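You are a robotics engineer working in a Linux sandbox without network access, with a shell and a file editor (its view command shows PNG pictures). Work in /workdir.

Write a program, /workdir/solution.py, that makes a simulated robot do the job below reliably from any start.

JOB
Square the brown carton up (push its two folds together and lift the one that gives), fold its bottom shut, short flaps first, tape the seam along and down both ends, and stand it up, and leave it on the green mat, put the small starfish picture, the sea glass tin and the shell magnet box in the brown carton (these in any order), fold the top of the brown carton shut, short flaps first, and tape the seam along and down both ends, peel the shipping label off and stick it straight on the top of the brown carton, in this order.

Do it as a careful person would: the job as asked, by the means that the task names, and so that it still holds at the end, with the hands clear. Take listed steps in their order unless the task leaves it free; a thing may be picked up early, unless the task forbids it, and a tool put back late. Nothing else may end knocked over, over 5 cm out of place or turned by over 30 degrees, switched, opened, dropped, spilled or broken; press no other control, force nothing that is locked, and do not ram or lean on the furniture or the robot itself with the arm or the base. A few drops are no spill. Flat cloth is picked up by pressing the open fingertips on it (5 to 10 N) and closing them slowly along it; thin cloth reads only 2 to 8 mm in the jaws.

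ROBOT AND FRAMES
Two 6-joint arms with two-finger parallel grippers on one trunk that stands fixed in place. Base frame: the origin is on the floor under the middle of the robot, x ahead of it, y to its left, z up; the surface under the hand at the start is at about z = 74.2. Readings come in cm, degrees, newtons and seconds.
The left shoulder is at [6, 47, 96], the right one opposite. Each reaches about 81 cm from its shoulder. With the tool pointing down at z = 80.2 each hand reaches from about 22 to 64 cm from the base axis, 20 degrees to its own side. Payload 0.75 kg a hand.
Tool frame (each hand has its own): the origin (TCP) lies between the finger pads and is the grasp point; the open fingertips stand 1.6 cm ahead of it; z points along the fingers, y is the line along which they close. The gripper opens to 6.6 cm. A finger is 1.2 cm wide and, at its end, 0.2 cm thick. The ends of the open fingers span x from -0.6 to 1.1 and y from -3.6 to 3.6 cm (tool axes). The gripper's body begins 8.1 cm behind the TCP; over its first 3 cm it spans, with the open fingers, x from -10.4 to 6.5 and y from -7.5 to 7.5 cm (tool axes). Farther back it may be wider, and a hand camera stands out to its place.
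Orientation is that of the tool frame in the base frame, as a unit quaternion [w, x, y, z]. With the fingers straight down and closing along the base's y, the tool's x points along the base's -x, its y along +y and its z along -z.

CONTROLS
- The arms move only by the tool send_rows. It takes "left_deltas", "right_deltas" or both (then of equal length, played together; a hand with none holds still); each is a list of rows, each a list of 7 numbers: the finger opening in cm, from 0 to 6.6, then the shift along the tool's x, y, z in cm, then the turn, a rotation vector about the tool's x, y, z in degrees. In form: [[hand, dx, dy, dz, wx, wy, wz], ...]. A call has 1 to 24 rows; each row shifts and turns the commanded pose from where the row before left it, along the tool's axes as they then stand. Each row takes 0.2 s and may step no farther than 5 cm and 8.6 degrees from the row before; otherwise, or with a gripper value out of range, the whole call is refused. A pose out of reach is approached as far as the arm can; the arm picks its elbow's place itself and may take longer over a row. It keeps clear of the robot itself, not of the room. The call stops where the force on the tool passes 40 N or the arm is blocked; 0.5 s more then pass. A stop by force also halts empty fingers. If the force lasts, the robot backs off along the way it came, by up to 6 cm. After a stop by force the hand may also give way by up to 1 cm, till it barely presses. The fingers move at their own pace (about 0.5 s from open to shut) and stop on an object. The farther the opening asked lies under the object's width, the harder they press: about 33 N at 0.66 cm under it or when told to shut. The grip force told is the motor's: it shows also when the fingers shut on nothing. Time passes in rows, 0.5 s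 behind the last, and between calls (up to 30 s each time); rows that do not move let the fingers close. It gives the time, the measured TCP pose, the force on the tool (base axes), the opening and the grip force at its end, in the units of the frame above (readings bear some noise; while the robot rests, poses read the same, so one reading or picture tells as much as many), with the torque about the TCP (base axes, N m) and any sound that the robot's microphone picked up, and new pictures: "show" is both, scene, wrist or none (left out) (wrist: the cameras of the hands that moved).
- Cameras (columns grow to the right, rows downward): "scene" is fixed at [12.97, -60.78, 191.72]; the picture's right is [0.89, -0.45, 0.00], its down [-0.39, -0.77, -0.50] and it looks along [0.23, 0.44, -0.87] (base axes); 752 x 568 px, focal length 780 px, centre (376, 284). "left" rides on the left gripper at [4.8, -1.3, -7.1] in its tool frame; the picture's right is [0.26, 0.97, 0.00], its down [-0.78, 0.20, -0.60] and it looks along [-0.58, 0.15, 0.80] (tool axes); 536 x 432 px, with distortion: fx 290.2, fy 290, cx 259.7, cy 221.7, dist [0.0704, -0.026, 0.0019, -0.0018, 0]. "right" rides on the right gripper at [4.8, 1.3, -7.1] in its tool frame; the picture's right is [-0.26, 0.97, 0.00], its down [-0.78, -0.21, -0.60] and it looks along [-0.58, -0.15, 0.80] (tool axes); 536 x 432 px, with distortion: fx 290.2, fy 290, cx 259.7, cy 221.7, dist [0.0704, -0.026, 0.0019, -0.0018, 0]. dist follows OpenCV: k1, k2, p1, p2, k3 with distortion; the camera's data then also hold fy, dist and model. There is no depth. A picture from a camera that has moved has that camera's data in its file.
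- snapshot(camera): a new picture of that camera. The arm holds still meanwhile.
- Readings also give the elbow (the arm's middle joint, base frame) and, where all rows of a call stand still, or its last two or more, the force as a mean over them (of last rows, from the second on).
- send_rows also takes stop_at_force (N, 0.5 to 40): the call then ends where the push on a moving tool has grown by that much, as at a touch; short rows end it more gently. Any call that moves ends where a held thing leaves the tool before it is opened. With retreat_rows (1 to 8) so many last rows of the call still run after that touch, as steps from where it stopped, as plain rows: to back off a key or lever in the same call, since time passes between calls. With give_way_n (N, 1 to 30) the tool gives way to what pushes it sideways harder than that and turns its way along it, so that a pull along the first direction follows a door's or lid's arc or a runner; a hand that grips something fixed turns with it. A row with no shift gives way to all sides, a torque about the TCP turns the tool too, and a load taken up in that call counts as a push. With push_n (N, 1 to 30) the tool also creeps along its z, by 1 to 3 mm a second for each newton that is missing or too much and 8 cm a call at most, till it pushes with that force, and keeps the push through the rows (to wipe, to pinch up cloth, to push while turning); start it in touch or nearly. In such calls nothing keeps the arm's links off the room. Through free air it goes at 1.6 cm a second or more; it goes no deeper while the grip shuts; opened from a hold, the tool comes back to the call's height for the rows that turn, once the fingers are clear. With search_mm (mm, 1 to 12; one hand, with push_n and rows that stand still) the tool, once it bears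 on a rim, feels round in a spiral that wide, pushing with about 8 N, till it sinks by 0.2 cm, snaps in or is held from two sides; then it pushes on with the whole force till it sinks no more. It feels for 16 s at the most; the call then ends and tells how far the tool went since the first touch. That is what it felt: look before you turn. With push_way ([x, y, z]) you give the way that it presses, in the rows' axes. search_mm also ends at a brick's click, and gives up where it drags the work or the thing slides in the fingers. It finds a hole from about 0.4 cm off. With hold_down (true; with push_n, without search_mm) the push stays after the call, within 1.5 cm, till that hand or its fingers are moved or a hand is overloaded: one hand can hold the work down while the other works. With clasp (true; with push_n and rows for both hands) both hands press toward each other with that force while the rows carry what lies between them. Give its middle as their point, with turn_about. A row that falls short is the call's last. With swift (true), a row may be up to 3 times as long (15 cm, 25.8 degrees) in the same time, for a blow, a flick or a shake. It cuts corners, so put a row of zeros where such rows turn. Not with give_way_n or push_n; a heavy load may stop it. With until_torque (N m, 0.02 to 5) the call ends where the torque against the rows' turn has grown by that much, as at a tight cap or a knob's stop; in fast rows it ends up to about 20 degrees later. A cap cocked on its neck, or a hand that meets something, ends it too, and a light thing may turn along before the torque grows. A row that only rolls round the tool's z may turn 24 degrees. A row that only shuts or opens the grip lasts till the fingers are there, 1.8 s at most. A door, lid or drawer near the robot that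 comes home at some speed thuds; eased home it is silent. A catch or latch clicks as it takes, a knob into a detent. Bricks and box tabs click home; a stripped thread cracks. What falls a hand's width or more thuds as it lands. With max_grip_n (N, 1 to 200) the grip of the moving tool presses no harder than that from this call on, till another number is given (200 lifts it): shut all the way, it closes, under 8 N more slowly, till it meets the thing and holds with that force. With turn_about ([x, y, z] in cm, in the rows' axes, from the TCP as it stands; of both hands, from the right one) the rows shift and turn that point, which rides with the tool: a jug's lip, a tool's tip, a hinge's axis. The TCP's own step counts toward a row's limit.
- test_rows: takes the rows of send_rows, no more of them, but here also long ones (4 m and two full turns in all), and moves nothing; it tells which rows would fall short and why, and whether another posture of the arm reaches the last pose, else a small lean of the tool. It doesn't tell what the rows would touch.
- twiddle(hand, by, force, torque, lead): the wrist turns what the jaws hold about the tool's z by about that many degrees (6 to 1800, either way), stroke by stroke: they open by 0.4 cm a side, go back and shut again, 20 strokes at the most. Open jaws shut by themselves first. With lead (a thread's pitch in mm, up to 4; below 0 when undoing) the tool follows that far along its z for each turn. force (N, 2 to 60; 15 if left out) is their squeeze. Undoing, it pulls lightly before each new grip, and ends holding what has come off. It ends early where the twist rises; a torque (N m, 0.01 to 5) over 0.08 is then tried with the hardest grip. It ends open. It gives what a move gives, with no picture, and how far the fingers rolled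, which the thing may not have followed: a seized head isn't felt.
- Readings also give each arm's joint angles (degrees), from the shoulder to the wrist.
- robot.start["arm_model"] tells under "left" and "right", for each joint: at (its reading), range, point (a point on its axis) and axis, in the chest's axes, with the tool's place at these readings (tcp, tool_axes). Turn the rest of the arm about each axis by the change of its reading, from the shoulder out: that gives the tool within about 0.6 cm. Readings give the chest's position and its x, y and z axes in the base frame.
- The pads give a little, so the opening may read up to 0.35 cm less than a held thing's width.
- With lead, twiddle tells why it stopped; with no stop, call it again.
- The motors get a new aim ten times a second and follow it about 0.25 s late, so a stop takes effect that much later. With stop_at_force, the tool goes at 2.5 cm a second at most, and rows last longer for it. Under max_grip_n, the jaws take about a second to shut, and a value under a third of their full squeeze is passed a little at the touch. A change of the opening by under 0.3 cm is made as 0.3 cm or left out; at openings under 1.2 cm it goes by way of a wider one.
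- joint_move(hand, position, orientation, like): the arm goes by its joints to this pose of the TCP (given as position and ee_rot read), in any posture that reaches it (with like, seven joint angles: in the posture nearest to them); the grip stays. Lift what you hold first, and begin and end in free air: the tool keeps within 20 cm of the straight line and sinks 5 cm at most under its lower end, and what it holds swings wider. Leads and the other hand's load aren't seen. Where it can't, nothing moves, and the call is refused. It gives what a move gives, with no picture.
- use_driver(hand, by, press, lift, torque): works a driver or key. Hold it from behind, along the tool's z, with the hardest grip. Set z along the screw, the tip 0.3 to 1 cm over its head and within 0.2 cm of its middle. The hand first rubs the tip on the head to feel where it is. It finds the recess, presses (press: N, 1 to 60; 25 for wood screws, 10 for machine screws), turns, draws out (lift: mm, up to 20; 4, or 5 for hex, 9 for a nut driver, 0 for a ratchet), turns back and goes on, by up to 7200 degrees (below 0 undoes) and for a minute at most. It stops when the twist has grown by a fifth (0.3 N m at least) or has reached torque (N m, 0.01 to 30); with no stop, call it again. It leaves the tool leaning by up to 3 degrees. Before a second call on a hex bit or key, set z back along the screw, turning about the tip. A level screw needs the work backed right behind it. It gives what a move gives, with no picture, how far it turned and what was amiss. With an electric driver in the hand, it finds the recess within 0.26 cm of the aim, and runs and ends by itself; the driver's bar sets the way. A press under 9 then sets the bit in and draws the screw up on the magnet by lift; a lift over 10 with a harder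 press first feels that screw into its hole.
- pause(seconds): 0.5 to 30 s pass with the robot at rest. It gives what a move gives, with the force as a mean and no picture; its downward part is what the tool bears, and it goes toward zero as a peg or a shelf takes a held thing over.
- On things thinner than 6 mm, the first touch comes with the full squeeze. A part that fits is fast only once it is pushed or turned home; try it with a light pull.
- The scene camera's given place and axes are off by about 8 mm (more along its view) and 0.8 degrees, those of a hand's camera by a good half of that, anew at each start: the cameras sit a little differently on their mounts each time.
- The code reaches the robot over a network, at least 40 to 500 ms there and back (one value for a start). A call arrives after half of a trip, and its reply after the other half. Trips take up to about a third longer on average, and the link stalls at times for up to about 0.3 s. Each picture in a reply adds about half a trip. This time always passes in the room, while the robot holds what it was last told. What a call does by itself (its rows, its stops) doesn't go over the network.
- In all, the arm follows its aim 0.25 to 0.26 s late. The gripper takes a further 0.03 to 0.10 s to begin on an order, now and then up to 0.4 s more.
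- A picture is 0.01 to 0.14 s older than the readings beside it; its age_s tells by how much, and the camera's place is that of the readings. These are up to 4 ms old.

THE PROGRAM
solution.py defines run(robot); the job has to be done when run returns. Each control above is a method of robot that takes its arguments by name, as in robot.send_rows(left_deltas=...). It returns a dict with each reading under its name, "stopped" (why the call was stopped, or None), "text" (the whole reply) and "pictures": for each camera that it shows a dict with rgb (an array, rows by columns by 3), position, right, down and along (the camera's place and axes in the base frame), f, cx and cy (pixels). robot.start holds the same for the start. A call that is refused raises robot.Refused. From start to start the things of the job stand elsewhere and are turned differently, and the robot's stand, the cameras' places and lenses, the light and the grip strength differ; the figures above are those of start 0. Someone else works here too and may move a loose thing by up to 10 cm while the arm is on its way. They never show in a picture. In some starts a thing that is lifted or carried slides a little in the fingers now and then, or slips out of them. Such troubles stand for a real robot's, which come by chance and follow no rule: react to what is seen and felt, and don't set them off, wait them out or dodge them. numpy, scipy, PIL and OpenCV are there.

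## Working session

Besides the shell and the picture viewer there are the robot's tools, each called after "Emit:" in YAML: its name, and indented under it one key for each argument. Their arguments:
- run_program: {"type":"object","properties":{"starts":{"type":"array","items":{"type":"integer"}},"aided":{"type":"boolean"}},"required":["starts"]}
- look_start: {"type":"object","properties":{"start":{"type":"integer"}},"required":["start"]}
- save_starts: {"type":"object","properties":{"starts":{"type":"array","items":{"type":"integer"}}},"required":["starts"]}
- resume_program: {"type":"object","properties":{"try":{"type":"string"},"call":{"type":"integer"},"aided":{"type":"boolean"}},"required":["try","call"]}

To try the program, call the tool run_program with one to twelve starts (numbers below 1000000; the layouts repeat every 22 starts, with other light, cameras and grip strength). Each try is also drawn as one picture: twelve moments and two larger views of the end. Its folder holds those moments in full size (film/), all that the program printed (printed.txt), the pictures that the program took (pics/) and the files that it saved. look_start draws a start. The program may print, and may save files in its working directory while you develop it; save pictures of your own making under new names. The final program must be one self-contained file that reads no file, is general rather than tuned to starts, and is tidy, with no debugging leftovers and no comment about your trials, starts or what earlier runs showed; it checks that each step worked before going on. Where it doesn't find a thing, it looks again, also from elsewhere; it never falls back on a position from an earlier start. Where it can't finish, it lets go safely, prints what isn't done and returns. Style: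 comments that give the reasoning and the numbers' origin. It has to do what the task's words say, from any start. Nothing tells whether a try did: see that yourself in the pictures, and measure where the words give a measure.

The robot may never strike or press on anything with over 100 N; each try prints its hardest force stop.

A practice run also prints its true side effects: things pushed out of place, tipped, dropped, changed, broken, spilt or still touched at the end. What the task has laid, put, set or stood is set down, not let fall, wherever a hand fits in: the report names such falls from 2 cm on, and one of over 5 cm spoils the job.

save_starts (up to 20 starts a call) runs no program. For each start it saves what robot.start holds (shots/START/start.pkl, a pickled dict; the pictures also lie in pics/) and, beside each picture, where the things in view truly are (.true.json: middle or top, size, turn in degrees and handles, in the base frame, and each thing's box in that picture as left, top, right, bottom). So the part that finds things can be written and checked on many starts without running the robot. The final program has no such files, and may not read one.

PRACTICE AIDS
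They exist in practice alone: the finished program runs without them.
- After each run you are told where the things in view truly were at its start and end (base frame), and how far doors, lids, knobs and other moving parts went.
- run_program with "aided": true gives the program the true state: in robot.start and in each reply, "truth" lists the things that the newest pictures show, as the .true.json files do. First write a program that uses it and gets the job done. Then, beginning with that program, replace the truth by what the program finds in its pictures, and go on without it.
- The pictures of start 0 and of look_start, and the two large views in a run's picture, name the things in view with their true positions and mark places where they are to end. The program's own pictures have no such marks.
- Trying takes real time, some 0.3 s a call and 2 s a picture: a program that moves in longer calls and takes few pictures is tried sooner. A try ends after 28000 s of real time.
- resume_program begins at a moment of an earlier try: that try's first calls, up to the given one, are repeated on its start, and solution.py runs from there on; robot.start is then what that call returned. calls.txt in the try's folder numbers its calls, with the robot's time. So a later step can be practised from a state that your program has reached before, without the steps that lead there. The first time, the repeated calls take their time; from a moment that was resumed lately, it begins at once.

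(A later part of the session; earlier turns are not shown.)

```bash
cd /workdir && cat src/f_sight.py src/l_job.py src/z_run.py
```

```text
# ----------------------------------------------------------------------------
# Looking: where the mat, the carton and the loose things are.
# ----------------------------------------------------------------------------
# What the arms keep off without looking: all that lies low on the table, and the leaflet,
# a tent 27 cm high whose front leans back by 20 degrees, from 4 cm or more behind the mat.
LOW_THINGS = (pose((55, 0, TABLE)), vec(38, 70, 6))
LEAFLET = (pose((61.5, -11, TABLE), rot(Y, 20)) @ pose((12, 0, 14)), vec(12, 31, 14))
GRID = slab(range(-14, 15, 2), range(-20, 21, 2), MAT)


class Sight(Mover):
    def __init__(self, robot):
        super().__init__(robot)
        self.scene = self.scene_as_told = View(robot.start["pictures"]["scene"]).pose
        self.mat = self.carton = None
        self.places = {}  # {kind: pose} of what lies on the table
        self.sightings = []  # of the mat's grid
        self.rng = np.random.default_rng(0)
        self.clutter = False  # scene pixels that have the carton's colour but are not the carton

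    def things(self, but=None):
        leaflet = shifted(LEAFLET[0], X * (0 if self.mat is None else max(0, self.mat[0, 3] - 42.5))), LEAFLET[1]
        return [leaflet] + [(M @ B, half) for kind, M in self.places.items() if kind is not but for B, half in kind.boxes]

    def obstacles(self):
        return [LOW_THINGS] + self.things() + (self.carton.boxes() if self.carton else [])

    def look(self, arm=None):
        """A picture from a hand's camera, or else from the scene camera."""
        name = arm.name if arm else "scene"
        self.take(self.robot.pause(seconds=0.5))
        view = View(self.robot.snapshot(camera=name)["pictures"][name])
        if arm:
            view.pose = arm.read @ arm.mount
            view.hide(arm.shape()[:2] + self.other(arm).shape())
        else:
            view.pose = self.scene
            view.hide(self.left.shape() + self.right.shape())
            view.clear *= np.logical_not(self.clutter & (view.card > 0.2))
        return view

    def find_mat(self):
        """The mat and the flat carton, as the scene camera tells them before it is calibrated."""
        for posture in (PARK, PARK + vec(-30, -25, 0, 0, 0, 0)):
            for arm in self.arms:
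                self.travel(arm, posture)
            view = self.look()
            mat, _ = view.search(GREEN_MAT, (45, 0), 25, GREEN_MAT.turns, 0.5)
            flat, _ = view.search(FLAT_CARTON, mat, 18, FLAT_CARTON.turns, 0.5)

            def parts(p):
                return GREEN_MAT.at(level_pose(*p[:3])) + Carton("lying", *p[3:], skew=2).parts()

            fit, agreement = view.match([view.green, view.card], parts, (*mat, *flat), (2, 2, 4) * 2)
            if agreement > 0.8:
                self.mat, self.carton = level_pose(*fit[:3]), Carton("lying", *fit[3:], skew=2)
                carton = cv2.dilate(view.paint(self.carton.parts()), np.ones((13, 13))) > 0
                self.clutter = cv2.dilate(np.uint8((view.card > 0.2) & ~carton), np.ones((3, 3))) > 0
                return
        raise Trouble("the mat with the flat carton was not found")

    def grid_views(self, arm):
        """Joint angles from which the hand's camera sees much of the grid, each unlike those before."""
        rng, boxes, (M, half), views = self.rng, self.obstacles(), self.carton.bounds(), []
        spots = place(self.mat, GRID)
        spots = spots[(np.abs(place(inv(M), spots)) > half + 0.5).any(1)]
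        for _ in range(1500):
            way = rot_exp((*rng.normal(size=2) * 22, 0)) @ -Z
            R = axes(way, x=rng.normal(size=3)) @ rot(X, -12)  # the fingers hide the lower part of the picture
            camera = pose(rng.choice(spots) - way * rng.uniform(22, 32), R)
            Q, margin = arm.follow(arm.ik(camera @ inv(arm.mount))[0][rng.integers(2)], [camera @ inv(arm.mount)])
            if margin > 8 and way[2] < -0.75 and arm.clearance(Q, boxes, self.other(arm))[0] > 3:
                x, y, z = place(inv(camera), spots).T
                rays = spots + np.linspace(0, 1, 25)[:, None, None] * (camera[:3, 3] - spots)
                hidden = (np.abs(place(inv(M), rays)) < half).all(2).any(0)
                views.append((Q[0], ((abs(x) < 0.8 * z) & (abs(y + 0.3 * z) < 0.4 * z) & ~hidden).sum()))
        taken = [motors + arm.zero for a, motors, *_ in self.sightings if a is arm]
        for _ in range(min(10, len(views))):
            q, _ = max(views, key=lambda v: v[1] * min([norm(v[0] - t) for t in taken] + [130]))
            taken.append(q)
            yield q

    def calibrate_arms(self, wanted):
        """Take pictures of the grid till each hand has about so many that agree."""
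        def missing(arm):
            return wanted - sum(sighting[0] is arm for sighting in self.sightings)

        for _ in range(3):
            for arm in filter(missing, self.arms):
                for q in self.grid_views(arm):
                    self.travel(arm, q, grip=6.6)
                    grid = read_grid(self.look(arm), self.mat, self.carton)
                    self.sightings += [(arm, arm.motors, *grid)] if grid else []
                    if not missing(arm):
                        break
                self.park(arm)
            if self.sightings:
                zeros = [arm.zero for arm in self.arms]
                self.mat, self.sightings = calibrate(self.arms, self.sightings, self.mat)
                for arm, zero in zip(self.arms, zeros):
                    arm.q = arm.q + arm.zero - zero
            if max(map(missing, self.arms)) <= 1:
                return
        if max(map(missing, self.arms)) > wanted - 3:
            raise Trouble("the mat's grid could not be read")

    def calibrate(self, wanted):
        """The arms by the grid, and then the scene camera by the mat's outline."""
        self.calibrate_arms(wanted)
        self.scene = self.scene_as_told
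        view, carton = self.look(), self.carton

        def camera(p):
            return self.scene @ pose(p[:3], rot_exp(p[3:6]))

        def parts(p):  # moving the things the other way is the same as moving the camera
            things = GREEN_MAT.at(self.mat) + carton.changed(p[6:]).parts()
            return [(place(self.scene @ inv(camera(p)), corners), number) for corners, number in things]

        fit, _ = view.match([view.green, view.card], parts, np.zeros(10), (0.8, 0.8, 1.2, 0.8, 0.8, 0.8, 3, 3, 5, 0.5))
        self.scene, self.carton = camera(fit), carton.changed(fit[6:10])

    def find_carton(self, *guesses, skew=0.01, flaps=()):
        """Fit the carton to a scene picture, and tell by how many cm it had to be moved.

        It is in one of the guessed states; skew and flaps say how far those may be off the guess.
        """
        view, best = self.look(), None
        spread = (4, 4, 10, skew, *flaps)
        # Someone may have moved it by 10 cm: where the fit is poor, begin from places round about.
        for x, y in [(0, 0)] + [(8 * cos(a), 8 * sin(a)) for a in range(0, 360, 60)]:
            for guess in guesses or [self.carton]:
                def parts(p):
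                    return GREEN_MAT.at(self.mat) + start.changed(p).parts()

                start = guess.changed((x, y, 0, 0))
                fit, agreement = view.match([view.green, view.card], parts, np.zeros(len(spread)), spread, (16, 8, 4, 2, 1))
                if best is None or view.misfit < best[0]:
                    best = view.misfit, agreement, start.changed(fit)
            if best[1] > 0.92:
                break
        if best[1] < 0.8:
            raise Trouble("the carton is not as it should be")
        before, self.carton = self.carton, best[2]
        return max(norm(vec(self.carton.x - before.x, self.carton.y - before.y)), abs(self.carton.turn - before.turn) / 5)

    def look_from(self, arm, spot, far, tilts=(0, 15, 30, 45), sides=range(0, 360, 45)):
        """Look at a spot with a hand's camera, at the first of the tilts that the arm allows.  None if there is none."""
        options, boxes = [], self.obstacles()
        for tilt in tilts:
            for side in sides if tilt else [0]:
                way = pointing(rot(Z, side) @ X, tilt, Y)[:, 2]
                for turn in range(0, 360, 30):
                    M = pose(spot - far * way, axes(way, x=rot(Z, turn) @ X) @ rot(X, -15)) @ inv(arm.mount)
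                    Q, margin = arm.posture([M])
                    if margin > 5 and arm.clearance(Q, boxes, self.other(arm))[0] > 2:
                        options.append(Q[0])
            if options:
                self.travel(arm, min(options, key=lambda q: np.abs((q - arm.q) * SWEEP).sum()), grip=6.6)
                return self.look(arm)
        return None

    def bare_mat(self, view):
        """The mat's pixels, as its edge could pass for a thing's."""
        mat = (view.paint(GREEN_MAT.at(self.mat)) > 0) & (view.green > 0.3)
        return cv2.dilate(np.uint8(mat), np.ones((7, 7))) > 0

    def spot(self, view, kind, centre, reach):
        """The pose of a loose thing in a view, or None."""
        M = view.find(kind, centre, reach, self.bare_mat(view))
        if kind is GUN and M is not None:  # its parts lie at different heights, which the flat pattern ignores
            fit, _ = view.match([view.blue, view.orange], lambda p: GUN.at(M @ level_pose(*p)), (0, 0, 0), (1, 1, 4), (4, 2, 1))
            M = M @ level_pose(*fit)
        return M

    def survey(self, arm, kinds):
        """Find things on an arm's side of the table with its camera."""
        scores = dict.fromkeys(kinds, 0)

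        def spots():
            """Where they were last, where the scene camera sees something like them, and then all over."""
            yield from [self.places[kind][:2, 3] for kind in kinds if kind in self.places]
            self.park(arm)
            scene = self.look()
            for kind in kinds:
                if scores[kind] < 0.65:
                    yield scene.search(kind, (50, 32 * arm.side), 25, kind.turns, 0.4, self.bare_mat(scene))[0][:2]
            yield from [(x, y * arm.side) for y in (38, 22, 50) for x in (42, 60, 30)]

        for x, y in spots():
            view = self.look_from(arm, vec(x, y, TABLE + 3), 40)
            for kind in kinds if view else []:
                M = self.spot(view, kind, (x, y), 25)
                if M is not None and view.score > scores[kind]:
                    self.places[kind], scores[kind] = M, view.score
            if min(scores.values()) > 0.65:
                break
        for kind in kinds:
            if not scores[kind]:
                raise Trouble("the %s was not found" % kind.name)

    def is_still_there(self, arm, kind):
        """A last look from just over a thing, where too little of it shows to do more than check."""
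        view, M = self.look(arm), self.places[kind]
        turns = [heading(M[:, 0]) + turn for turn in (-20, 0, 20)]
        (x, y, _), _ = view.search(kind, M[:2, 3], 10, turns, 0.2, self.bare_mat(view))
        return norm((x, y) - M[:2, 3]) < 1.2

    def reach_for(self, arm, kind, choose, grip):
        """Bring a hand over a loose thing and look again from there, as it may be moved meanwhile.

        choose gives the path for the thing's pose; its first pose has the thing in the hand's picture.
        """
        for _ in range(5):
            before = self.places[kind]
            path = choose(before)
            self.approach({arm: path}, grip)
            M = self.spot(self.look(arm), kind, before[:2, 3], 12)
            if M is None:
                self.survey(arm, [kind])
                continue
            M = self.places[kind] = pose(M[:3, 3], before[:3, :3]) if kind is TIN else M
            if steps_between(M, before, 1.5, 8) == 1:
                return [M @ inv(before) @ P for P in path]
        raise Trouble("the %s could not be made out from close by" % kind.name)


# ----------------------------------------------------------------------------
# The job.
# ----------------------------------------------------------------------------
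class Job(Labelling):
    def get_ready(self):
        for arm in self.arms:
            self.anchor(arm)
        self.find_mat()
        self.calibrate(5)

    def find_things(self):
        for arm, kinds in ((self.left, ITEMS + (LABEL,)), (self.right, (GUN,))):
            self.survey(arm, kinds)
            self.park(arm)

    def clear_up(self):
        self.bring_gun_home()
        self.park(self.right, self.left)

    def steps(self):
        return [("find the mat and the carton", self.get_ready),
                ("find the tape gun, the label and the three things", self.find_things),
                ("square the carton up", self.square_up),
                ("stand it with its bottom up", self.stand_on_top_flaps),
                ("calibrate on the part of the mat that it has freed", lambda: self.calibrate(9)),
                ("fold and tape its bottom", self.close_end),
                ("stand it up on the mat", self.turn_over),
                ("spread its long flaps", self.spread_long_flaps),
                ("put the three things in", self.load),
                ("fold and tape its top", self.close_end),
                ("peel the label off", self.peel_label),
                ("stick the label on", self.lay_label),
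                ("smooth the label down", self.smooth_label),
                ("leave the tape gun in its place", self.clear_up)]

    def draw_back(self, arm):
        """Out of touch: back along the fingers, or with the gun up and away from the carton, as far as the range allows."""
        away = unit((arm.aim[:3, 3] - self.carton.frame[:3, 3]) * (1, 1, 0)) if self.carton else 0 * Z
        ways = [Z + away / 2, Z] if arm.weight else [-arm.aim[:3, 2], Z - arm.aim[:3, 2], Z]
        for far in (7, 4):
            for way in ways:
                path = [arm.aim, shifted(arm.aim, far * unit(way))]
                if arm.leads_into(path):
                    return self.go({arm: path[1]}, 1)

    def back_off(self):
        """After a mishap: end all pushes, put down what is held and take the hands out of the way."""
        for arm in self.arms:
            arm.push = 0 * Z
            self.anchor(arm)
        for arm in self.arms:
            if not len(arm.load):
                arm.carry()
                self.set_grip(max(arm.grip, 2), arm)
            if np.abs(arm.q - PARK).max() > 5:
                self.draw_back(arm)
        if self.right.weight:
            self.put_gun_back()
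        if self.item:
            self.put_item_back()
        self.park(self.right, self.left)

    def take_stock(self):
        """Find the carton again, with its flaps wherever the step that was broken off has left them."""
        if self.carton is None:
            return
        if self.carton.stance == "lying":
            self.find_carton(self.carton, self.carton.squared(4), self.carton.squared(SPRUNG), skew=20)
            return
        sprung = [self.carton.but(flaps=(85, 85, 45, 45))] if min(self.carton.flaps[:2]) > 80 else []
        self.find_carton(self.carton, *sprung, skew=5, flaps=(0.1, 0.1, 20, 20))

    def attempt(self, name, step):
        """Do a step, with two more tries from a clean state.  False if it stays undone."""
        for tries in range(4):
            try:
                if tries:
                    self.back_off()
                    if tries == 3:
                        break
                    self.take_stock()
                step()
                return True
            except Exception as trouble:  # whatever it is, the hands must not be left pressing or holding
                print("Trouble on the way to %s: %s." % (name, trouble))
        return False


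def run(robot):
    job = Job(robot)
    steps = job.steps()
    while steps and job.attempt(*steps[0]):
        del steps[0]
    print("Not done: %s." % "; ".join(name for name, _ in steps) if steps else "The parcel is packed, taped and labelled.")
```

```bash
cd /workdir && cat src/g_square.py src/d_things.py
```

```text
# ----------------------------------------------------------------------------
# Squaring the carton up and standing it on its top flaps.
# ----------------------------------------------------------------------------
SPRUNG = 76  # the skew that the carton keeps by itself


class Squaring(Sight):
    def reach_for_carton(self, paths_for, grip, **loose):
        """Bring the hands to the paths for the carton; it may be moved meanwhile, so look again from there."""
        for _ in range(4):
            self.approach(paths_for(self.carton), grip)
            moved = self.find_carton(**loose)
            paths = paths_for(self.carton)
            if moved < 1.5:
                self.approach({arm: path for arm, path in paths.items() if not arm.leads_into(path)}, grip)
                self.go({arm: path[0] for arm, path in paths.items()}, 1)
                return paths
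        raise Trouble("the carton does not stay in its place")

    def squaring_paths(self, carton):
        """Fingertip poses, in a frame under the middle of the lower wall: the walls are 22 and 15 cm."""
        base = level_pose(carton.x, carton.y, carton.turn, MAT) @ pose(-X * HALF_SHORT * cos(carton.skew))

        def at(x, z, tilt):
            return base @ tip_at(vec(x, 0, z), pointing(X, tilt, -Y))

        def fold(angle, out=0.0):
            """The right fold swings round the lower wall's right edge, against the flank of the finger.

            That flank has to face the left fold: if it faced higher, the carton would ride up it.
            """
            aside, under = np.interp(angle, (2, 10, 45), (0.3, 0, 0.2)), np.interp(angle, (2, 10, 45), (0.35, 0.45, 1.2))
            return at(11 + aside + out + 15 * cos(angle), CARD - under + 15 * sin(angle), np.interp(angle, (10, 45), (-22, -5)))

        first = carton.skew if carton.skew > 8 else 2
        # The left fingertip stands on the mat; its hand leans back before the left wall rises against it.
        left = [at(-13, 7, 30), at(-12.5, 1.5, 30), at(-12.3, 0, 30), at(-11.3, 0, 30)]
        right = [shifted(fold(first, 2), 6 * Z), shifted(fold(first, 1.5), Z), fold(first, 1.2), fold(first)]
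        for angle in np.interp(range(7), (0, 1, 2, 6), (first + 8, first + 17, first + 27, 92)):
            left.append(at(-11.2, 0, np.interp(angle, (50, 92), (30, 45))))
            right.append(fold(angle))
        # Let go at 90 degrees it would fall flat again.  Folded on to 130 it springs back to about 76.
        for angle in (6, 12, 20, 28, 37, 45, 30, 15, 5, 0):
            left.append(at(11 - 21.9 * cos(angle), 0.4 + 21.9 * sin(angle), 45 + angle / 4))
            right.append(at(10.7, 14.3, -8 - angle / 2))
        left += [at(-12.5, 2, 45), at(-15, 8, 45)]
        right += [at(16, 14.3, -15), at(19, 20, -15)]
        return {self.left: left, self.right: right}

    def slide_carton(self, goal):
        """Slide the flat or shut carton under two fingertips, which grip it better than the mat does."""
        def paths_for(carton):
            flat = carton.stance == "lying"
            top = level_pose(carton.x, carton.y, carton.turn, MAT + 0.9) if flat else shifted(carton.rim, CARD * Z)
            spots = ((-10, 0), (11, 0)) if flat else ((-7, 4.5), (7, -4.5))  # beside the tape
            return {arm: [arm.reaching(place(top, (*spot, z))) for z in (6, 2, 0)] for arm, spot in zip(self.arms, spots)}

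        for force in (6, 9, 12):
            if norm(vec(self.carton.x - goal.x, self.carton.y - goal.y)) < 1.2 and abs(self.carton.turn - goal.turn) < 4:
                break
            paths = self.reach_for_carton(paths_for, 0)
            start, push = self.carton, {arm: -force * Z for arm in self.arms}
            way = [paths_for(start.changed(share * vec(goal.x - start.x, goal.y - start.y, goal.turn - start.turn, 0)))
                   for share in (0.25, 0.5, 0.75, 1)]
            self.go({arm: path[1:] for arm, path in paths.items()}, 1)
            self.press(push)
            self.go({arm: [paths[arm][2] for paths in way] for arm in self.arms}, 1, 2)
            self.let_up(*self.arms)
            self.go({arm: path[0] for arm, path in way[-1].items()})
            self.find_carton(goal)

    def squaring_place(self):
        """Where both hands have the most room: mostly aslant, with the right fold beside the gun's slim handle."""
        def room(carton):
            paths = [(arm, path[1:18:2]) for arm, path in self.squaring_paths(carton).items()]
            paths.append((self.left, self.standing_path(carton.squared(SPRUNG))))
            return min(arm.room(path, self.things()) for arm, path in paths)

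        places = [self.carton.but(x=x, y=y, turn=turn) for x, turn in ((37, -120), (38.5, -115), (41, -110))
                  for y in (-10, -8.5, -11.5, -7, -13)]
        return max(places, key=lambda carton: min(room(carton), 2))

    def square_up(self):
        left, right = self.arms
        for force in (22, 27, 30):
            if self.carton.skew < 8:
                self.slide_carton(self.squaring_place())
            paths = self.reach_for_carton(self.squaring_paths, 0)
            along = self.carton.frame[:3, 0] * (force if self.carton.skew < 12 else 3)

            def run(first, last, step, **options):
                self.go({arm: path[first:last + 1] for arm, path in paths.items()}, step, **options)

            run(1, 1, 1)
            self.settle(left, right)
            run(2, 2, 0.4, push={left: -4 * Z})
            self.settle(right)
            run(3, 3, 0.4)
            # Nearly flat, the carton only starts to open under about 20 N; lifted without that it tips as a plank.
            self.press({left: along - 4 * Z, right: -along})
            run(4, 4, 0.4)
            run(5, 6, 0.7, push={left: along / 10 - 2 * Z, right: -along / 10})
            run(7, 10, 0.7, push={left: 0 * Z, right: 0 * Z})
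            run(11, 22, 0.7)
            self.carton = self.carton.squared(SPRUNG)
            self.park(right, left)
            self.find_carton(self.carton, self.carton.squared(4), skew=20)
            if self.carton.skew > 60:
                return
        raise Trouble("the carton did not square up")

    def taping_place(self, stance):
        """Across the right arm's line of reach, and so near that its shoulder bears the gun at the far end."""
        return Carton(stance, np.clip(self.mat[0, 3] - 3, 40, 42), -7, -47)

    def standing_path(self, carton):
        goal = self.taping_place("on flaps")
        at = vec(HALF_SHORT * cos(carton.skew) - 6.5, HALF_SHORT * sin(carton.skew) + CARD / 2, HALF_WALL + FLAP - 2)
        R = axes((sin(20), 0, -cos(20)), x=-X)  # this slant keeps the forearm's roll in range
        # The hand comes in sloping by 12 degrees, which keeps the wrist off the robot's platform.
        reach = [carton.frame @ pose(at + back * Z, rot(X, -12) @ R) for back in (5, 0)]
        # The carton hangs from the flap's crease and droops, so it is carried high until it is upright.
        return reach + [shifted(blend(carton.frame, goal.frame, share), lift * Z) @ pose(at, R) for share, lift in
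                        ((0, 7), (0.2, 11), (0.4, 11), (0.6, 10), (0.8, 8), (1, 5), (1, 1.5), (1, -0.2))]

    def stand_on_top_flaps(self):
        """Take the upper bottom flap between the left fingers and swing the carton upright under it."""
        left = self.left
        for _ in range(4):
            path = self.reach_for_carton(lambda carton: {left: self.standing_path(carton)}, 4, skew=5)[left]
            lying, upright = self.carton, self.taping_place("on flaps").but(skew=self.carton.skew)
            self.go({left: path[1]}, 1)
            self.settle(left)
            self.set_grip(0, left, max_grip_n=200)
            try:
                left.carry(0.12)
                self.go({left: path[2:-1]}, 2, 5)
                self.settle(left)
                self.go({left: path[-1]}, 0.5)
                left.carry()
                states = [upright]
            except Slipped:
                states = [lying, lying.but(x=upright.x, y=upright.y, turn=-85), upright, upright.but(turn=-85)]
            self.set_grip(4, left)
            self.go({left: left.aim @ pose(-7 * Z)})
            self.carton = states[0]
            self.park(left)
            self.find_carton(*states, skew=8)
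            if self.carton.stance == "on flaps":
                return
        raise Trouble("the carton could not be stood on its top flaps")


# ----------------------------------------------------------------------------
# The things of the job, as measured in pictures of them.
# ----------------------------------------------------------------------------
MAT = 74.2  # height of the mat's top
HALF_LONG, HALF_SHORT, HALF_WALL, FLAP, CARD = 11.0, 7.5, 4.8, 7.45, 0.35


def slab(xs, ys, zs):
    return np.array([(x, y, z) for x in xs for y in ys for z in np.atleast_1d(zs)], float)


def drum(x, y, radius, zs):
    return np.array([(x + radius * cos(a), y + radius * sin(a), z) for a in range(0, 360, 15) for z in np.atleast_1d(zs)])


def box(xs, ys, top, M=np.eye(4)):
    """An obstacle that stands on the table: its pose and half sizes."""
    low, high = vec(xs[0], ys[0], TABLE), vec(xs[1], ys[1], top)
    return M @ pose((low + high) / 2), (high - low) / 2


class Kind:
    """A thing's looks: convex parts, each with the values that it has in the named maps of a View.

    Its frame lies on the floor, so z is the height that a part has while the thing is on the table.
    Without maps the values are colours, for a light in which the table reads 150.
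    """

    def __init__(self, name, level, parts, boxes=(), maps=None, turns=range(0, 360, 10)):
        self.name, self.level, self.parts, self.boxes, self.turns = name, level, parts, boxes, turns
        self.maps = maps or ("shade", "redness", "blueness")
        self.values = [v if maps else tones(np.log(vec(*v) / 150)) for _, v in parts]

    def at(self, M):
        return [(place(M, corners), int(np.argmax(v)) + 1) for corners, v in self.parts]

    def pattern(self, cell):
        """The thing from above with a rim of table round it, and the place of the first pixel."""
        corners = np.vstack([c[:, :2] for c, _ in self.parts])
        low, size = corners.min(0) - 0.8, np.round((np.ptp(corners, axis=0) + 1.6) / cell).astype(int) + 1
        image = np.zeros((4 * size[1], 4 * size[0], len(self.maps)), np.float32)
        for (c, _), value in zip(self.parts, self.values):
            outline = cv2.convexHull(np.float32((c[:, :2] - low) / cell * 4 + 1.5))
            cv2.fillPoly(image, [np.round(outline * 16).astype(np.int32)], [float(v) for v in value], shift=4)
        return cv2.GaussianBlur(cv2.resize(image, tuple(size), interpolation=cv2.INTER_AREA), (0, 0), 0.2 / cell), low


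WHITE = (205, 200, 198)
GREEN_MAT = Kind("green mat", MAT, [(slab((-15, 15), (-22, 22), MAT), [1])], maps=["mat"], turns=range(-30, 31, 3))
FLAT_CARTON = Kind("carton", 75, [(slab((-18.7, 18.7), (-12.3, 12.3), 75), [1])], maps=["card"], turns=range(-180, 0, 3))
TIN = Kind("sea glass tin", 77.6, [(drum(0, 0, 2.7, 77.6), WHITE), (drum(0, 0, 2.4, 77.6), (95, 160, 170))],
           [box((-2.7, 2.7), (-2.7, 2.7), 77.6)], turns=[0])
MAGNETS = Kind("shell magnet box", 77.2,
               [(slab((-4, 4), (-2.5, 2.5), 77.2), WHITE), (slab((-4, 4), (-2.5, -1), 77.2), (125, 168, 175)),
                (slab((-3.3, 3.3), (0.5, 1.3), 77.2), (150, 148, 148))], [box((-4, 4), (-2.5, 2.5), 77.2)])
PICTURE = Kind("starfish picture", 76.6,  # sky, sea, surf, sand, the starfish and a piece of glass
               [(slab((-5, 5), ys, 76.6), colour) for ys, colour in (((1.2, 2.6), (185, 198, 205)), (
                   (-0.7, 1.2), (140, 178, 190)), ((-1.8, -0.7), WHITE), ((-2.6, -1.8), (220, 200, 170)))]
               + [(place(level_pose(2.3, 0.1, a), slab((0, 2), (-0.5, 0.5), 76.6)), (205, 175, 140)) for a in range(10, 360, 72)]
               + [(drum(-2.8, -0.7, 0.9, 76.6), (135, 188, 165))],
               [box((-5, 5), (-2.6, 2.6), 77.2)])
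# x runs from the handle to the roll; the roll's axis is upright while the gun lies on the table.
GUN = Kind("tape gun", 79, [(slab((-15.35, -2.2), (-2.7, -0.7), (75.8, 77.9)), (1, 0)),
                            (drum(3.9, 0.8, 5.4, (74.6, 79.4)), (0, 1)), (drum(3.9, 0.8, 3.7, 79.6), (1, 0))],
           [box((-15.5, 0), (-3, -0.4), 78.2), box((6, 15.5), (-6.5, 2), 80)]
           + [box((-5.4, 5.4), (-2.7, 2.7), 80, level_pose(3.9, 0.8, a)) for a in (0, 60, 120)], maps=["blue", "orange"])
# The label on its feeder; its end with the bar code stands free from x = -5.7 to -2.2.
LABEL = Kind("shipping label", 81.5,
             [(slab((-2.2, 8), (-5.7, 5.7), 81.5), (65, 65, 78)), (slab((-5.7, 5.7), (-3.8, 3.8), 81.5), WHITE),
              (slab((-4.4, -2.3), (-2.9, 2.9), 81.5), (135, 133, 131)), (slab((-0.8, 0.3), (-3.1, 3.1), 81.5), (190, 150, 145))],
             [box((-2.4, 8.6), (-6, 6), 81.6), box((-5.7, 0), (-3.8, 3.8), 81.6)])
ITEMS = (PICTURE, MAGNETS, TIN)


class Carton:
    """The carton's state.  Its frame has x along the long walls and z toward the flaps that are worked on.

    It lies on a long wall (flat at skew 2, square at 90), or stands on its top flaps, or on its bottom.
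    flaps are the angles of the short (-x, +x) and the long flaps (-y, +y): 0 is straight, 90 is shut.
    """

    def __init__(self, stance, x, y, turn, skew=90, flaps=(0, 0, 0, 0)):
        self.stance, self.x, self.y, self.turn, self.skew, self.flaps = stance, x, y, turn, skew, tuple(flaps)

    def but(self, **changes):
        return Carton(**{**vars(self), **changes})

    def changed(self, p):
        """With x, y, turn, skew and perhaps the flaps changed by these amounts."""
        flaps = np.add(self.flaps, p[4:]) if len(p) > 4 else self.flaps
        return Carton(self.stance, self.x + p[0], self.y + p[1], self.turn + p[2], self.skew + p[3], flaps)

    def squared(self, skew):
        """Opened to this skew while its lower wall stays where it is."""
        return self.changed((*self.frame[:2, 0] * HALF_SHORT * (cos(skew) - cos(self.skew)), 0, skew - self.skew))

    @property
    def frame(self):
        if self.stance == "lying":
            return level_pose(self.x, self.y, self.turn, MAT + CARD + HALF_SHORT * sin(self.skew)) @ pose(R=rot(X, 90))
        foot = FLAP + 0.15 if self.stance == "on flaps" else CARD / 2
        return level_pose(self.x, self.y, self.turn, MAT + foot + HALF_WALL)

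    @property
    def rim(self):
        return self.frame @ pose(Z * HALF_WALL)

    @property
    def top(self):
        """On the shut flaps."""
        return self.frame @ pose(Z * (HALF_WALL + CARD / 2))

    def parts(self):
        across, frame, parts = vec(cos(self.skew), sin(self.skew), 0), self.frame, []
        sides = [(s * HALF_LONG * X, across * HALF_SHORT, s * np.cross(across, Z)) for s in (-1, 1)]
        sides += [(s * HALF_SHORT * across, X * HALF_LONG, s * Y) for s in (-1, 1)]
        for (middle, along, out), angle in zip(sides, self.flaps):
            spans = [(middle - Z * HALF_WALL, Z * 2 * HALF_WALL, out)]
            spans += [(middle + Z * HALF_WALL, (Z * cos(angle) - out * sin(angle)) * FLAP, out * cos(angle) + Z * sin(angle))]
            spans += [(middle - Z * HALF_WALL, -out * FLAP, -Z) if self.stance == "on bottom" else
                      (middle - Z * HALF_WALL, -Z * FLAP, out)]
            for foot, span, face in spans:
                corners = foot + out * CARD / 2 + (SIGNS + (0, 1, 0)) @ np.array([along, span / 2, face * CARD / 2])
                parts.append((place(frame, corners), 2))
        return parts

    def bounds(self):
        corners = place(inv(self.frame), np.vstack([c for c, _ in self.parts()]))
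        low, high = corners.min(0), corners.max(0)
        return self.frame @ pose((low + high) / 2), (high - low) / 2

    def boxes(self):
        """The carton as obstacles; flaps that are spread count by themselves, as a hand may go under them."""
        boxes = [self.but(flaps=np.maximum(self.flaps, 0)).bounds()]
        for angle, (corners, _) in zip(self.flaps, self.parts()[1::3]):
            edges = (corners[[4, 2, 1]] - corners[0]).T / 2
            if angle < -10:
                boxes.append((pose(corners.mean(0), edges / norm(edges, axis=0)), norm(edges, axis=0)))
        return boxes
```

```bash
cd /workdir && cat src/i_turn.py src/j_load.py src/k_label.py
```

```text
# ----------------------------------------------------------------------------
# Turning the carton over and opening it wide.
# ----------------------------------------------------------------------------
class Turning(Closing):
    def loading_place(self):
        """Between the arms, wholly on the mat, and within the left hand's reach from end to end."""
        return self.carton.but(x=max(38, self.mat[0, 3] - 6), y=2, turn=-85)

    def clasp_pose(self, carton, arm, roll, lift, out=0.0, pitch=10):
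        """Both open fingertips on an end wall, in line with the centre of weight, with the carton rolled so far.

        Tipped by more than 12 degrees they would skid on the card.  The hands are set off sideways against
        each other: whichever tips touch first, three of them will.
        """
        weight = 1.6  # from the walls' middle toward the top flaps
        height = carton.frame[2, 3] + (weight if carton.stance == "on bottom" else -weight)
        frame = level_pose(carton.x, carton.y, carton.turn, height + lift) @ pose(R=rot(X, roll))
        spot = arm.side * vec(-HALF_LONG - CARD - out, 1.65, 0)
        return frame @ tip_at(spot, pointing(arm.side * X, 90 - pitch * cos(roll), Z))

    def clasp_way(self, carton, arm, roll):
        """Down beside an end wall and on to it."""
        return [self.clasp_pose(carton, arm, roll, *at) for at in ((12, 2.5, 30), (1, 2), (0, 0))]

    def clasp_place(self, wanted, roll):
        """A place on the mat, near the one wanted, where the hands can come down so low."""
        def room(carton):
            return min(arm.room(self.clasp_way(carton, arm, roll), self.things()) for arm in self.arms)

        places = [wanted.changed((x, y, turn, 0)) for x in (0, -2, 2) for y in (0, -2, -4, -6) for turn in (0, 10, -10)]
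        places.sort(key=lambda c: 2 * abs(c.x - wanted.x) + abs(c.y - wanted.y) + abs(c.turn - wanted.turn) / 4)
        return max(places, key=lambda carton: min(room(carton), 0.5))

    def turning_paths(self, carton, goal):
        def path(arm, sense):
            # 7 cm up, the flaps swing clear of the mat and the hands of what lies beside it.
            way = vec(goal.x - carton.x, goal.y - carton.y, goal.turn - carton.turn, 0)
            rolling = [self.clasp_pose(carton.changed(way * roll / 180), arm, sense * roll, 7) for roll in range(0, 181, 15)]
            return self.clasp_way(carton, arm, 0) + rolling + [self.clasp_pose(goal, arm, 180, 1.5)] + self.clasp_way(goal, arm, 180)[::-1]

        options = [{arm: path(arm, sense) for arm in self.arms} for sense in (1, -1)]
        return max(options, key=lambda paths: min(arm.posture(path)[1] for arm, path in paths.items()))

    def turn_over(self):
        def run(part, step, turn=5, **options):
            self.go({arm: path[part] for arm, path in paths.items()}, step, turn, **options)

        if self.carton.stance == "on bottom":
            return
        self.slide_carton(self.clasp_place(self.loading_place().but(y=-2), 0))
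        goal = self.clasp_place(self.loading_place().but(stance="on bottom", flaps=(0, 0, 0, 0)), 180)
        paths = self.reach_for_carton(lambda carton: self.turning_paths(carton, goal), 6.6)
        run(1, 1.5)
        self.settle(*self.arms)
        run(2, 0.5)
        self.press(self.from_both_sides((14, 0, 0)))
        for part in (np.s_[3:6], np.s_[6:13], np.s_[13:-3]):
            run(part, 1.2)
            if norm(place(self.left.read, TIP) - place(self.right.read, TIP)) < 2 * HALF_LONG - 2:
                raise Slipped("the carton slipped from between the hands")
        run(-3, 0.4)
        run(-2, 0.5, push=self.from_both_sides((0, 0, 0)))
        run(-1, 2)
        self.carton = goal
        self.park(*self.arms)
        self.find_carton(flaps=(3, 3, 3, 3))

    def spread_long_flaps(self):
        """The hand's cameras need the room.  Both at once and by their middles, or the carton would slide or spin."""
        def pose_for(carton, arm, angle, gap=0.0):
            return self.bending_pose(carton, arm.side * vec(-1, HALF_SHORT, 0), -arm.side * X, arm.side * Y, angle, gap, 36)

        if max(self.carton.flaps[2:]) < -30:
            return
        self.pinch_and_bend(pose_for, Y, self.loading_place())
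        self.crease(pose_for, Y, 96)
        self.carton = self.carton.but(flaps=(0, 0, -52, -52))
        self.park(*self.arms)
        self.find_carton(flaps=(0.1, 0.1, 15, 15))
        if max(self.carton.flaps[2:]) > -30:
            raise Trouble("the long flaps do not stay spread")


# ----------------------------------------------------------------------------
# Putting the three things in: side by side, across the carton.
# ----------------------------------------------------------------------------
# Place along the carton, and the hand's lean toward the middle that keeps its body off the short flap.
SLOTS = {PICTURE: (6.6, 20), MAGNETS: (-6.6, -20), TIN: (0, 0)}
PITCH = 6  # toward the camera's side, which leaves both cameras the same room over the long flaps


class Loading(Turning):
    item = None  # what the left hand holds: its kind, where it lay and the way down to there
    covered = 0  # see floor_covered()

    def picking_path(self, kind, M):
        """Over a thing and down round its long sides, as upright as its neighbours allow."""
        def path(turn, pitch, lean):
            R = rot(X, lean) @ pointing(-X, PITCH + pitch, X)
            grip = M @ level_pose(0, 0, turn) @ tip_at(Z * (TABLE + 2 * kind.boxes[0][1][2] - 2.1), R)
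            return [grip @ pose((3, 0, -11)), grip @ pose(-4 * Z), grip]

        slants = sorted(((pitch, lean) for pitch in range(-40, 31, 10) for lean in (0, 10, -10)), key=norm)
        paths = [path(turn, *slant) for slant in slants for turn in range(0, 360, 30 if kind is TIN else 180)]
        return self.left.roomiest(paths, self.things(but=kind) + self.carton.boxes(), 1)

    def pick_up(self, kind):
        """Returns the thing's corners in the tool frame."""
        left, (body, half) = self.left, kind.boxes[0]
        for trust in (False, False, True, True):
            path = self.reach_for(left, kind, lambda M: self.picking_path(kind, M), 6.6)
            self.go({left: path[1]}, 1.5)
            self.settle(left, within=0.15)
            if (trust or self.is_still_there(left, kind)) and self.creep(left, path[2]):
                break
            self.go({left: path[1::-1]}, 1.5)
        else:
            raise Trouble("the fingers do not get round the %s" % kind.name)
        self.settle(left, within=0.15)
        self.set_grip(0, left, max_grip_n=22)
        corners = block(inv(left.read) @ self.places[kind] @ body, half)
        self.item = kind, self.places.pop(kind), path
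        left.carry(2 * half[1] - 0.9, np.column_stack([corners, np.ones(len(corners))]))
        self.nudge(left, 2 * Z, 0.7)
        self.nudge(left, 6 * Z, 1.5)
        return corners

    def slot_path(self, carton, kind, corners):
        """From above the flaps down to where the thing's lowest corner is just over the floor."""
        along, lean = SLOTS[kind]
        floor = MAT + CARD * (2 if along else 1) + 0.25  # the short flaps do not reach to the middle

        def path(side, back):
            R = rot(Z, carton.turn) @ rot(Y, -lean) @ pointing(-side * Y, PITCH, side * Y)
            spots = corners @ R.T
            at = place(carton.frame, (along, 0, 0)) - spots.mean(0)
            down = pose((at[0], at[1], floor - spots[:, 2].min()), R)
            above = tip_at(place(carton.rim, (0, 0, FLAP + 4.5)), rot(carton.frame[:3, 1], lean - back) @ R)
            return [above] + [down @ pose(-up * Z) for up in (7, 2.5, 0)]

        paths = [path(side, back) for back in (10, 20, 30) for side in (-1, 1)]
        return max(paths, key=lambda path: min(self.left.room(path[:-1], []), 2))

    def put_in(self, kind):
        left = self.left
        corners = self.pick_up(kind)
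        path = self.reach_for_carton(lambda carton: {left: self.slot_path(carton, kind, corners)}, 0)[left]
        self.go({left: path[1:3]}, 1.2)
        self.settle(left)
        self.creep(left, path[3])
        self.let_item_go()
        self.go({left: path[2::-1]}, 1.2)

    def let_item_go(self, least=0.0):
        self.item = None
        self.left.carry()
        self.set_grip(np.clip(self.left.width + 1, least, 6.6), self.left)

    def put_item_back(self):
        (kind, home, path), left = self.item, self.left
        self.approach({left: path}, 0)
        self.go({left: path[1]}, 1.5)
        self.creep(left, path[2])
        self.let_item_go()
        self.places[kind] = home
        self.go({left: path[1::-1]}, 1.5)

    def floor_covered(self):
        """The area in cm2 that things cover of the carton's floor: they are paler and less brown than it."""
        view = self.look_from(self.left, self.carton.frame[:3, 3], 33)
        if view is None:
            raise Trouble("there is no looking into the carton")
        spots = place(self.carton.frame, slab(np.arange(-10.5, 10.6, 0.25), np.arange(-6.5, 6.6, 0.25), -1.7))[None]
        brown, shade, clear = (view.sample(image, spots) for image in (view.redness - view.blueness, view.shade, view.clear))
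        floor = brown > np.percentile(brown, 75) - 0.2
        return (~floor * (shade > np.percentile(shade[floor], 25)) * clear).sum() / 16

    def load(self):
        left = self.left
        for kind in ITEMS:
            for _ in range(6):
                if kind not in self.places:
                    break
                try:
                    self.put_in(kind)
                except Slipped:
                    self.let_item_go(5.5)
                    self.go({left: left.aim @ pose(-5 * Z)})
                fallen, covered = pose((*left.read[:2, 3], 0)), self.floor_covered()
                if covered > self.covered + 10:  # the tin, which is the smallest, covers 25
                    self.covered = covered
                else:
                    self.places[kind] = fallen
                    self.survey(left, [kind])
            else:
                raise Trouble("the %s could not be put in" % kind.name)
        self.park(left)


# ----------------------------------------------------------------------------
# The label.  A point of its way is (x, z, slope): where the pinched spot is, from
# the middle of the flat label, and how steeply the label runs down from there.
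# ----------------------------------------------------------------------------
PINCH = (-4, 0.1, 15)
# The 9.7 cm beyond the pinch do not stretch, and droop by 14 degrees: both ways keep them just taut.
PEELING = ((-3.8, 1, 25), (-3, 2.5, 30), (-2, 4, 30), (-0.5, 6, 30), (1, 8, 30), (1.5, 12, 25))
LAYING = ((-1.9, 9, 25), (-1.9, 5.9, 25), (-2.8, 4.3, 25), (-3.5, 2.7, 25), (-3.9, 1.3, 23), (-4.1, 0.6, 22))
LEAVING = ((-4.1, 1.3, 22), (-8, 1.6, 22), (-11, 5, 22))
# One finger above the label and one under it, from straight ahead or aslant, with the camera on either side.
HOLDS = [tip_at(0 * Z, rot(Z, turn) @ axes(X, x=side * Y)) for turn in (0, -15, 15, -30, 30, -45, 45) for side in (1, -1)]


def label_way(frame, points, hold):
    return [frame @ pose((x, 0, z), rot(Y, slope)) @ hold for x, z, slope in points]


class Labelling(Loading):
    hold = None  # the left tool's pose on the label while it has it

    def peeling_path(self, M, hold):
        path = label_way(shifted(M, LABEL.level * Z), ((-6, 9, 55), (-9, 1.5, 15), (-7.2, 0.8, 15), PINCH) + PEELING, hold)
        # The first pose has the whole label in the camera's view, beyond the fingers.
        return [path[0] @ pose(place(inv(path[0]) @ M, (1, 0, LABEL.level)) - (-2, 0, 11))] + path[1:]

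    def label_room(self, M, carton, hold):
        """Room in cm for peeling and laying."""
        left, boxes = self.left, self.things(but=LABEL)
        ways = ((self.peeling_path(M, hold), boxes + carton.boxes()), (label_way(carton.top, LAYING + LEAVING, hold), boxes))
        return min(2, *(left.room(path, boxes) for path, boxes in ways))

    def labelling_place(self):
        """Wholly on the mat, and out of the way of the hand that fetches the label."""
        best = None
        for y, turn in ((0, -60), (0, -75), (-6, -60), (-6, -75), (0, -90), (-6, -90)):
            carton = self.carton.but(x=self.mat[0, 3] - 1, y=self.mat[1, 3] + y, turn=turn)
            room = max(self.label_room(self.places[LABEL], carton, hold) for hold in HOLDS)
            if best is None or room > best[0]:
                best = room, carton
            if room == 2:
                break
        return best[1]

    def peel_label(self):
        left = self.left

        def choose(M):
            return self.peeling_path(M, max(HOLDS, key=lambda hold: self.label_room(M, self.carton, hold)))

        self.slide_carton(self.labelling_place())
        self.park(self.right, left)
        for _ in range(3):
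            path = self.reach_for(left, LABEL, choose, 6.6)
            feeder, left.grip = self.places[LABEL], 3
            self.go({left: path[1:3]}, 1.2)
            self.settle(left)
            self.go({left: path[3]}, 0.6)
            self.settle(left)
            self.set_grip(0, left, max_grip_n=200)
            self.go({left: path[4:]}, 0.4)
            if self.spot(self.look(left), LABEL, feeder[:2, 3], 2) is None:
                self.hold = inv(label_way(shifted(feeder, LABEL.level * Z), [PINCH], np.eye(4))[0]) @ path[3]
                return left.carry(balls=[(0, 0, 5, 5), (0, 0, 9, 5)])
        raise Trouble("the label could not be peeled off")

    def rubbing_pose(self, arm, x, y, z):
        """Closed fingertips on the carton's top, with the hands leaning apart."""
        toward, camera = (rot(Z, -15) @ X, -Z) if arm is self.left else (rot(Z, -50) @ -X, -Z)
        return self.carton.top @ tip_at(vec(x, y, z), pointing(toward, 40, camera))

    def lay_label(self):
        (left, right), hold = self.arms, self.hold
        if hold is None:
            return
        self.reach_for_carton(lambda carton: {left: label_way(carton.top, LAYING + LEAVING, hold)}, 0)
        self.hold = None
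        left.carry()
        self.settle(left)
        self.go({left: label_way(self.carton.top, LAYING[1:], hold)}, 0.4)

        # The glue also holds the lower finger, so the right hand presses the far half on before that is drawn out.
        path = [self.rubbing_pose(right, x, 0, z) for x, z in ((6, 7), (4.5, 2), (4.5, 0), (1, 0))]
        self.approach({right: path}, 0)
        self.go({right: path[1]}, 1)
        self.settle(right)
        self.go({right: path[2]}, 0.5, push={right: -3 * Z})
        self.go({right: path[3]}, 0.5, push={right: self.carton.top[:3, :3] @ vec(-3, 0, -3)})
        left.grip = 1.5
        self.go({left: label_way(self.carton.top, LEAVING, hold)}, 0.35)
        self.let_up(right)
        self.go({right: self.rubbing_pose(right, 3, 0, 3)}, 1)

    def smooth_label(self):
        """Outward with both hands at once, so that the carton stays in its place."""
        left, right = self.arms
        self.approach({arm: [self.rubbing_pose(arm, -arm.side * x, 0, z) for x, z in ((5, 6), (5, 0), (0, 0))]
                       for arm in (right, left)}, 0)
        for middle, y in ((-1.7, 0), (0, 2.6), (1.7, -2.6)):
            def both(out, z, shift=middle):
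                return {arm: self.rubbing_pose(arm, shift - arm.side * out, y, z) for arm in self.arms}

            self.go(both(2.2, 1.5), 1)
            self.settle(left, right)
            self.go(both(2.2, 0), 0.5, push=self.from_both_sides((0, 0, -2.5)))
            self.go(both(5.4, 0, 0), 0.4, push=self.from_both_sides((-3, 0, -2.5)))
            self.let_up(left, right)
            self.go(both(5.4, 2, 0), 1)
        self.go(both(7, 7, 0))
        self.park(right, left)
        self.find_carton()
        self.check_label()

    def check_label(self):
        top = self.carton.top
        stuck = Kind("label", top[2, 3], [(slab((-5.7, 5.7), (-3.8, 3.8), 0), [1])], maps=["paper"])
        (*_, turn), score = self.look().search(stuck, top[:2, 3], 2.5, self.carton.turn + np.arange(-20, 21), 0.2)
        if score < 0.5 or abs(turn - self.carton.turn) > 10:
            raise Trouble("the label is not straight on the carton's top")
```

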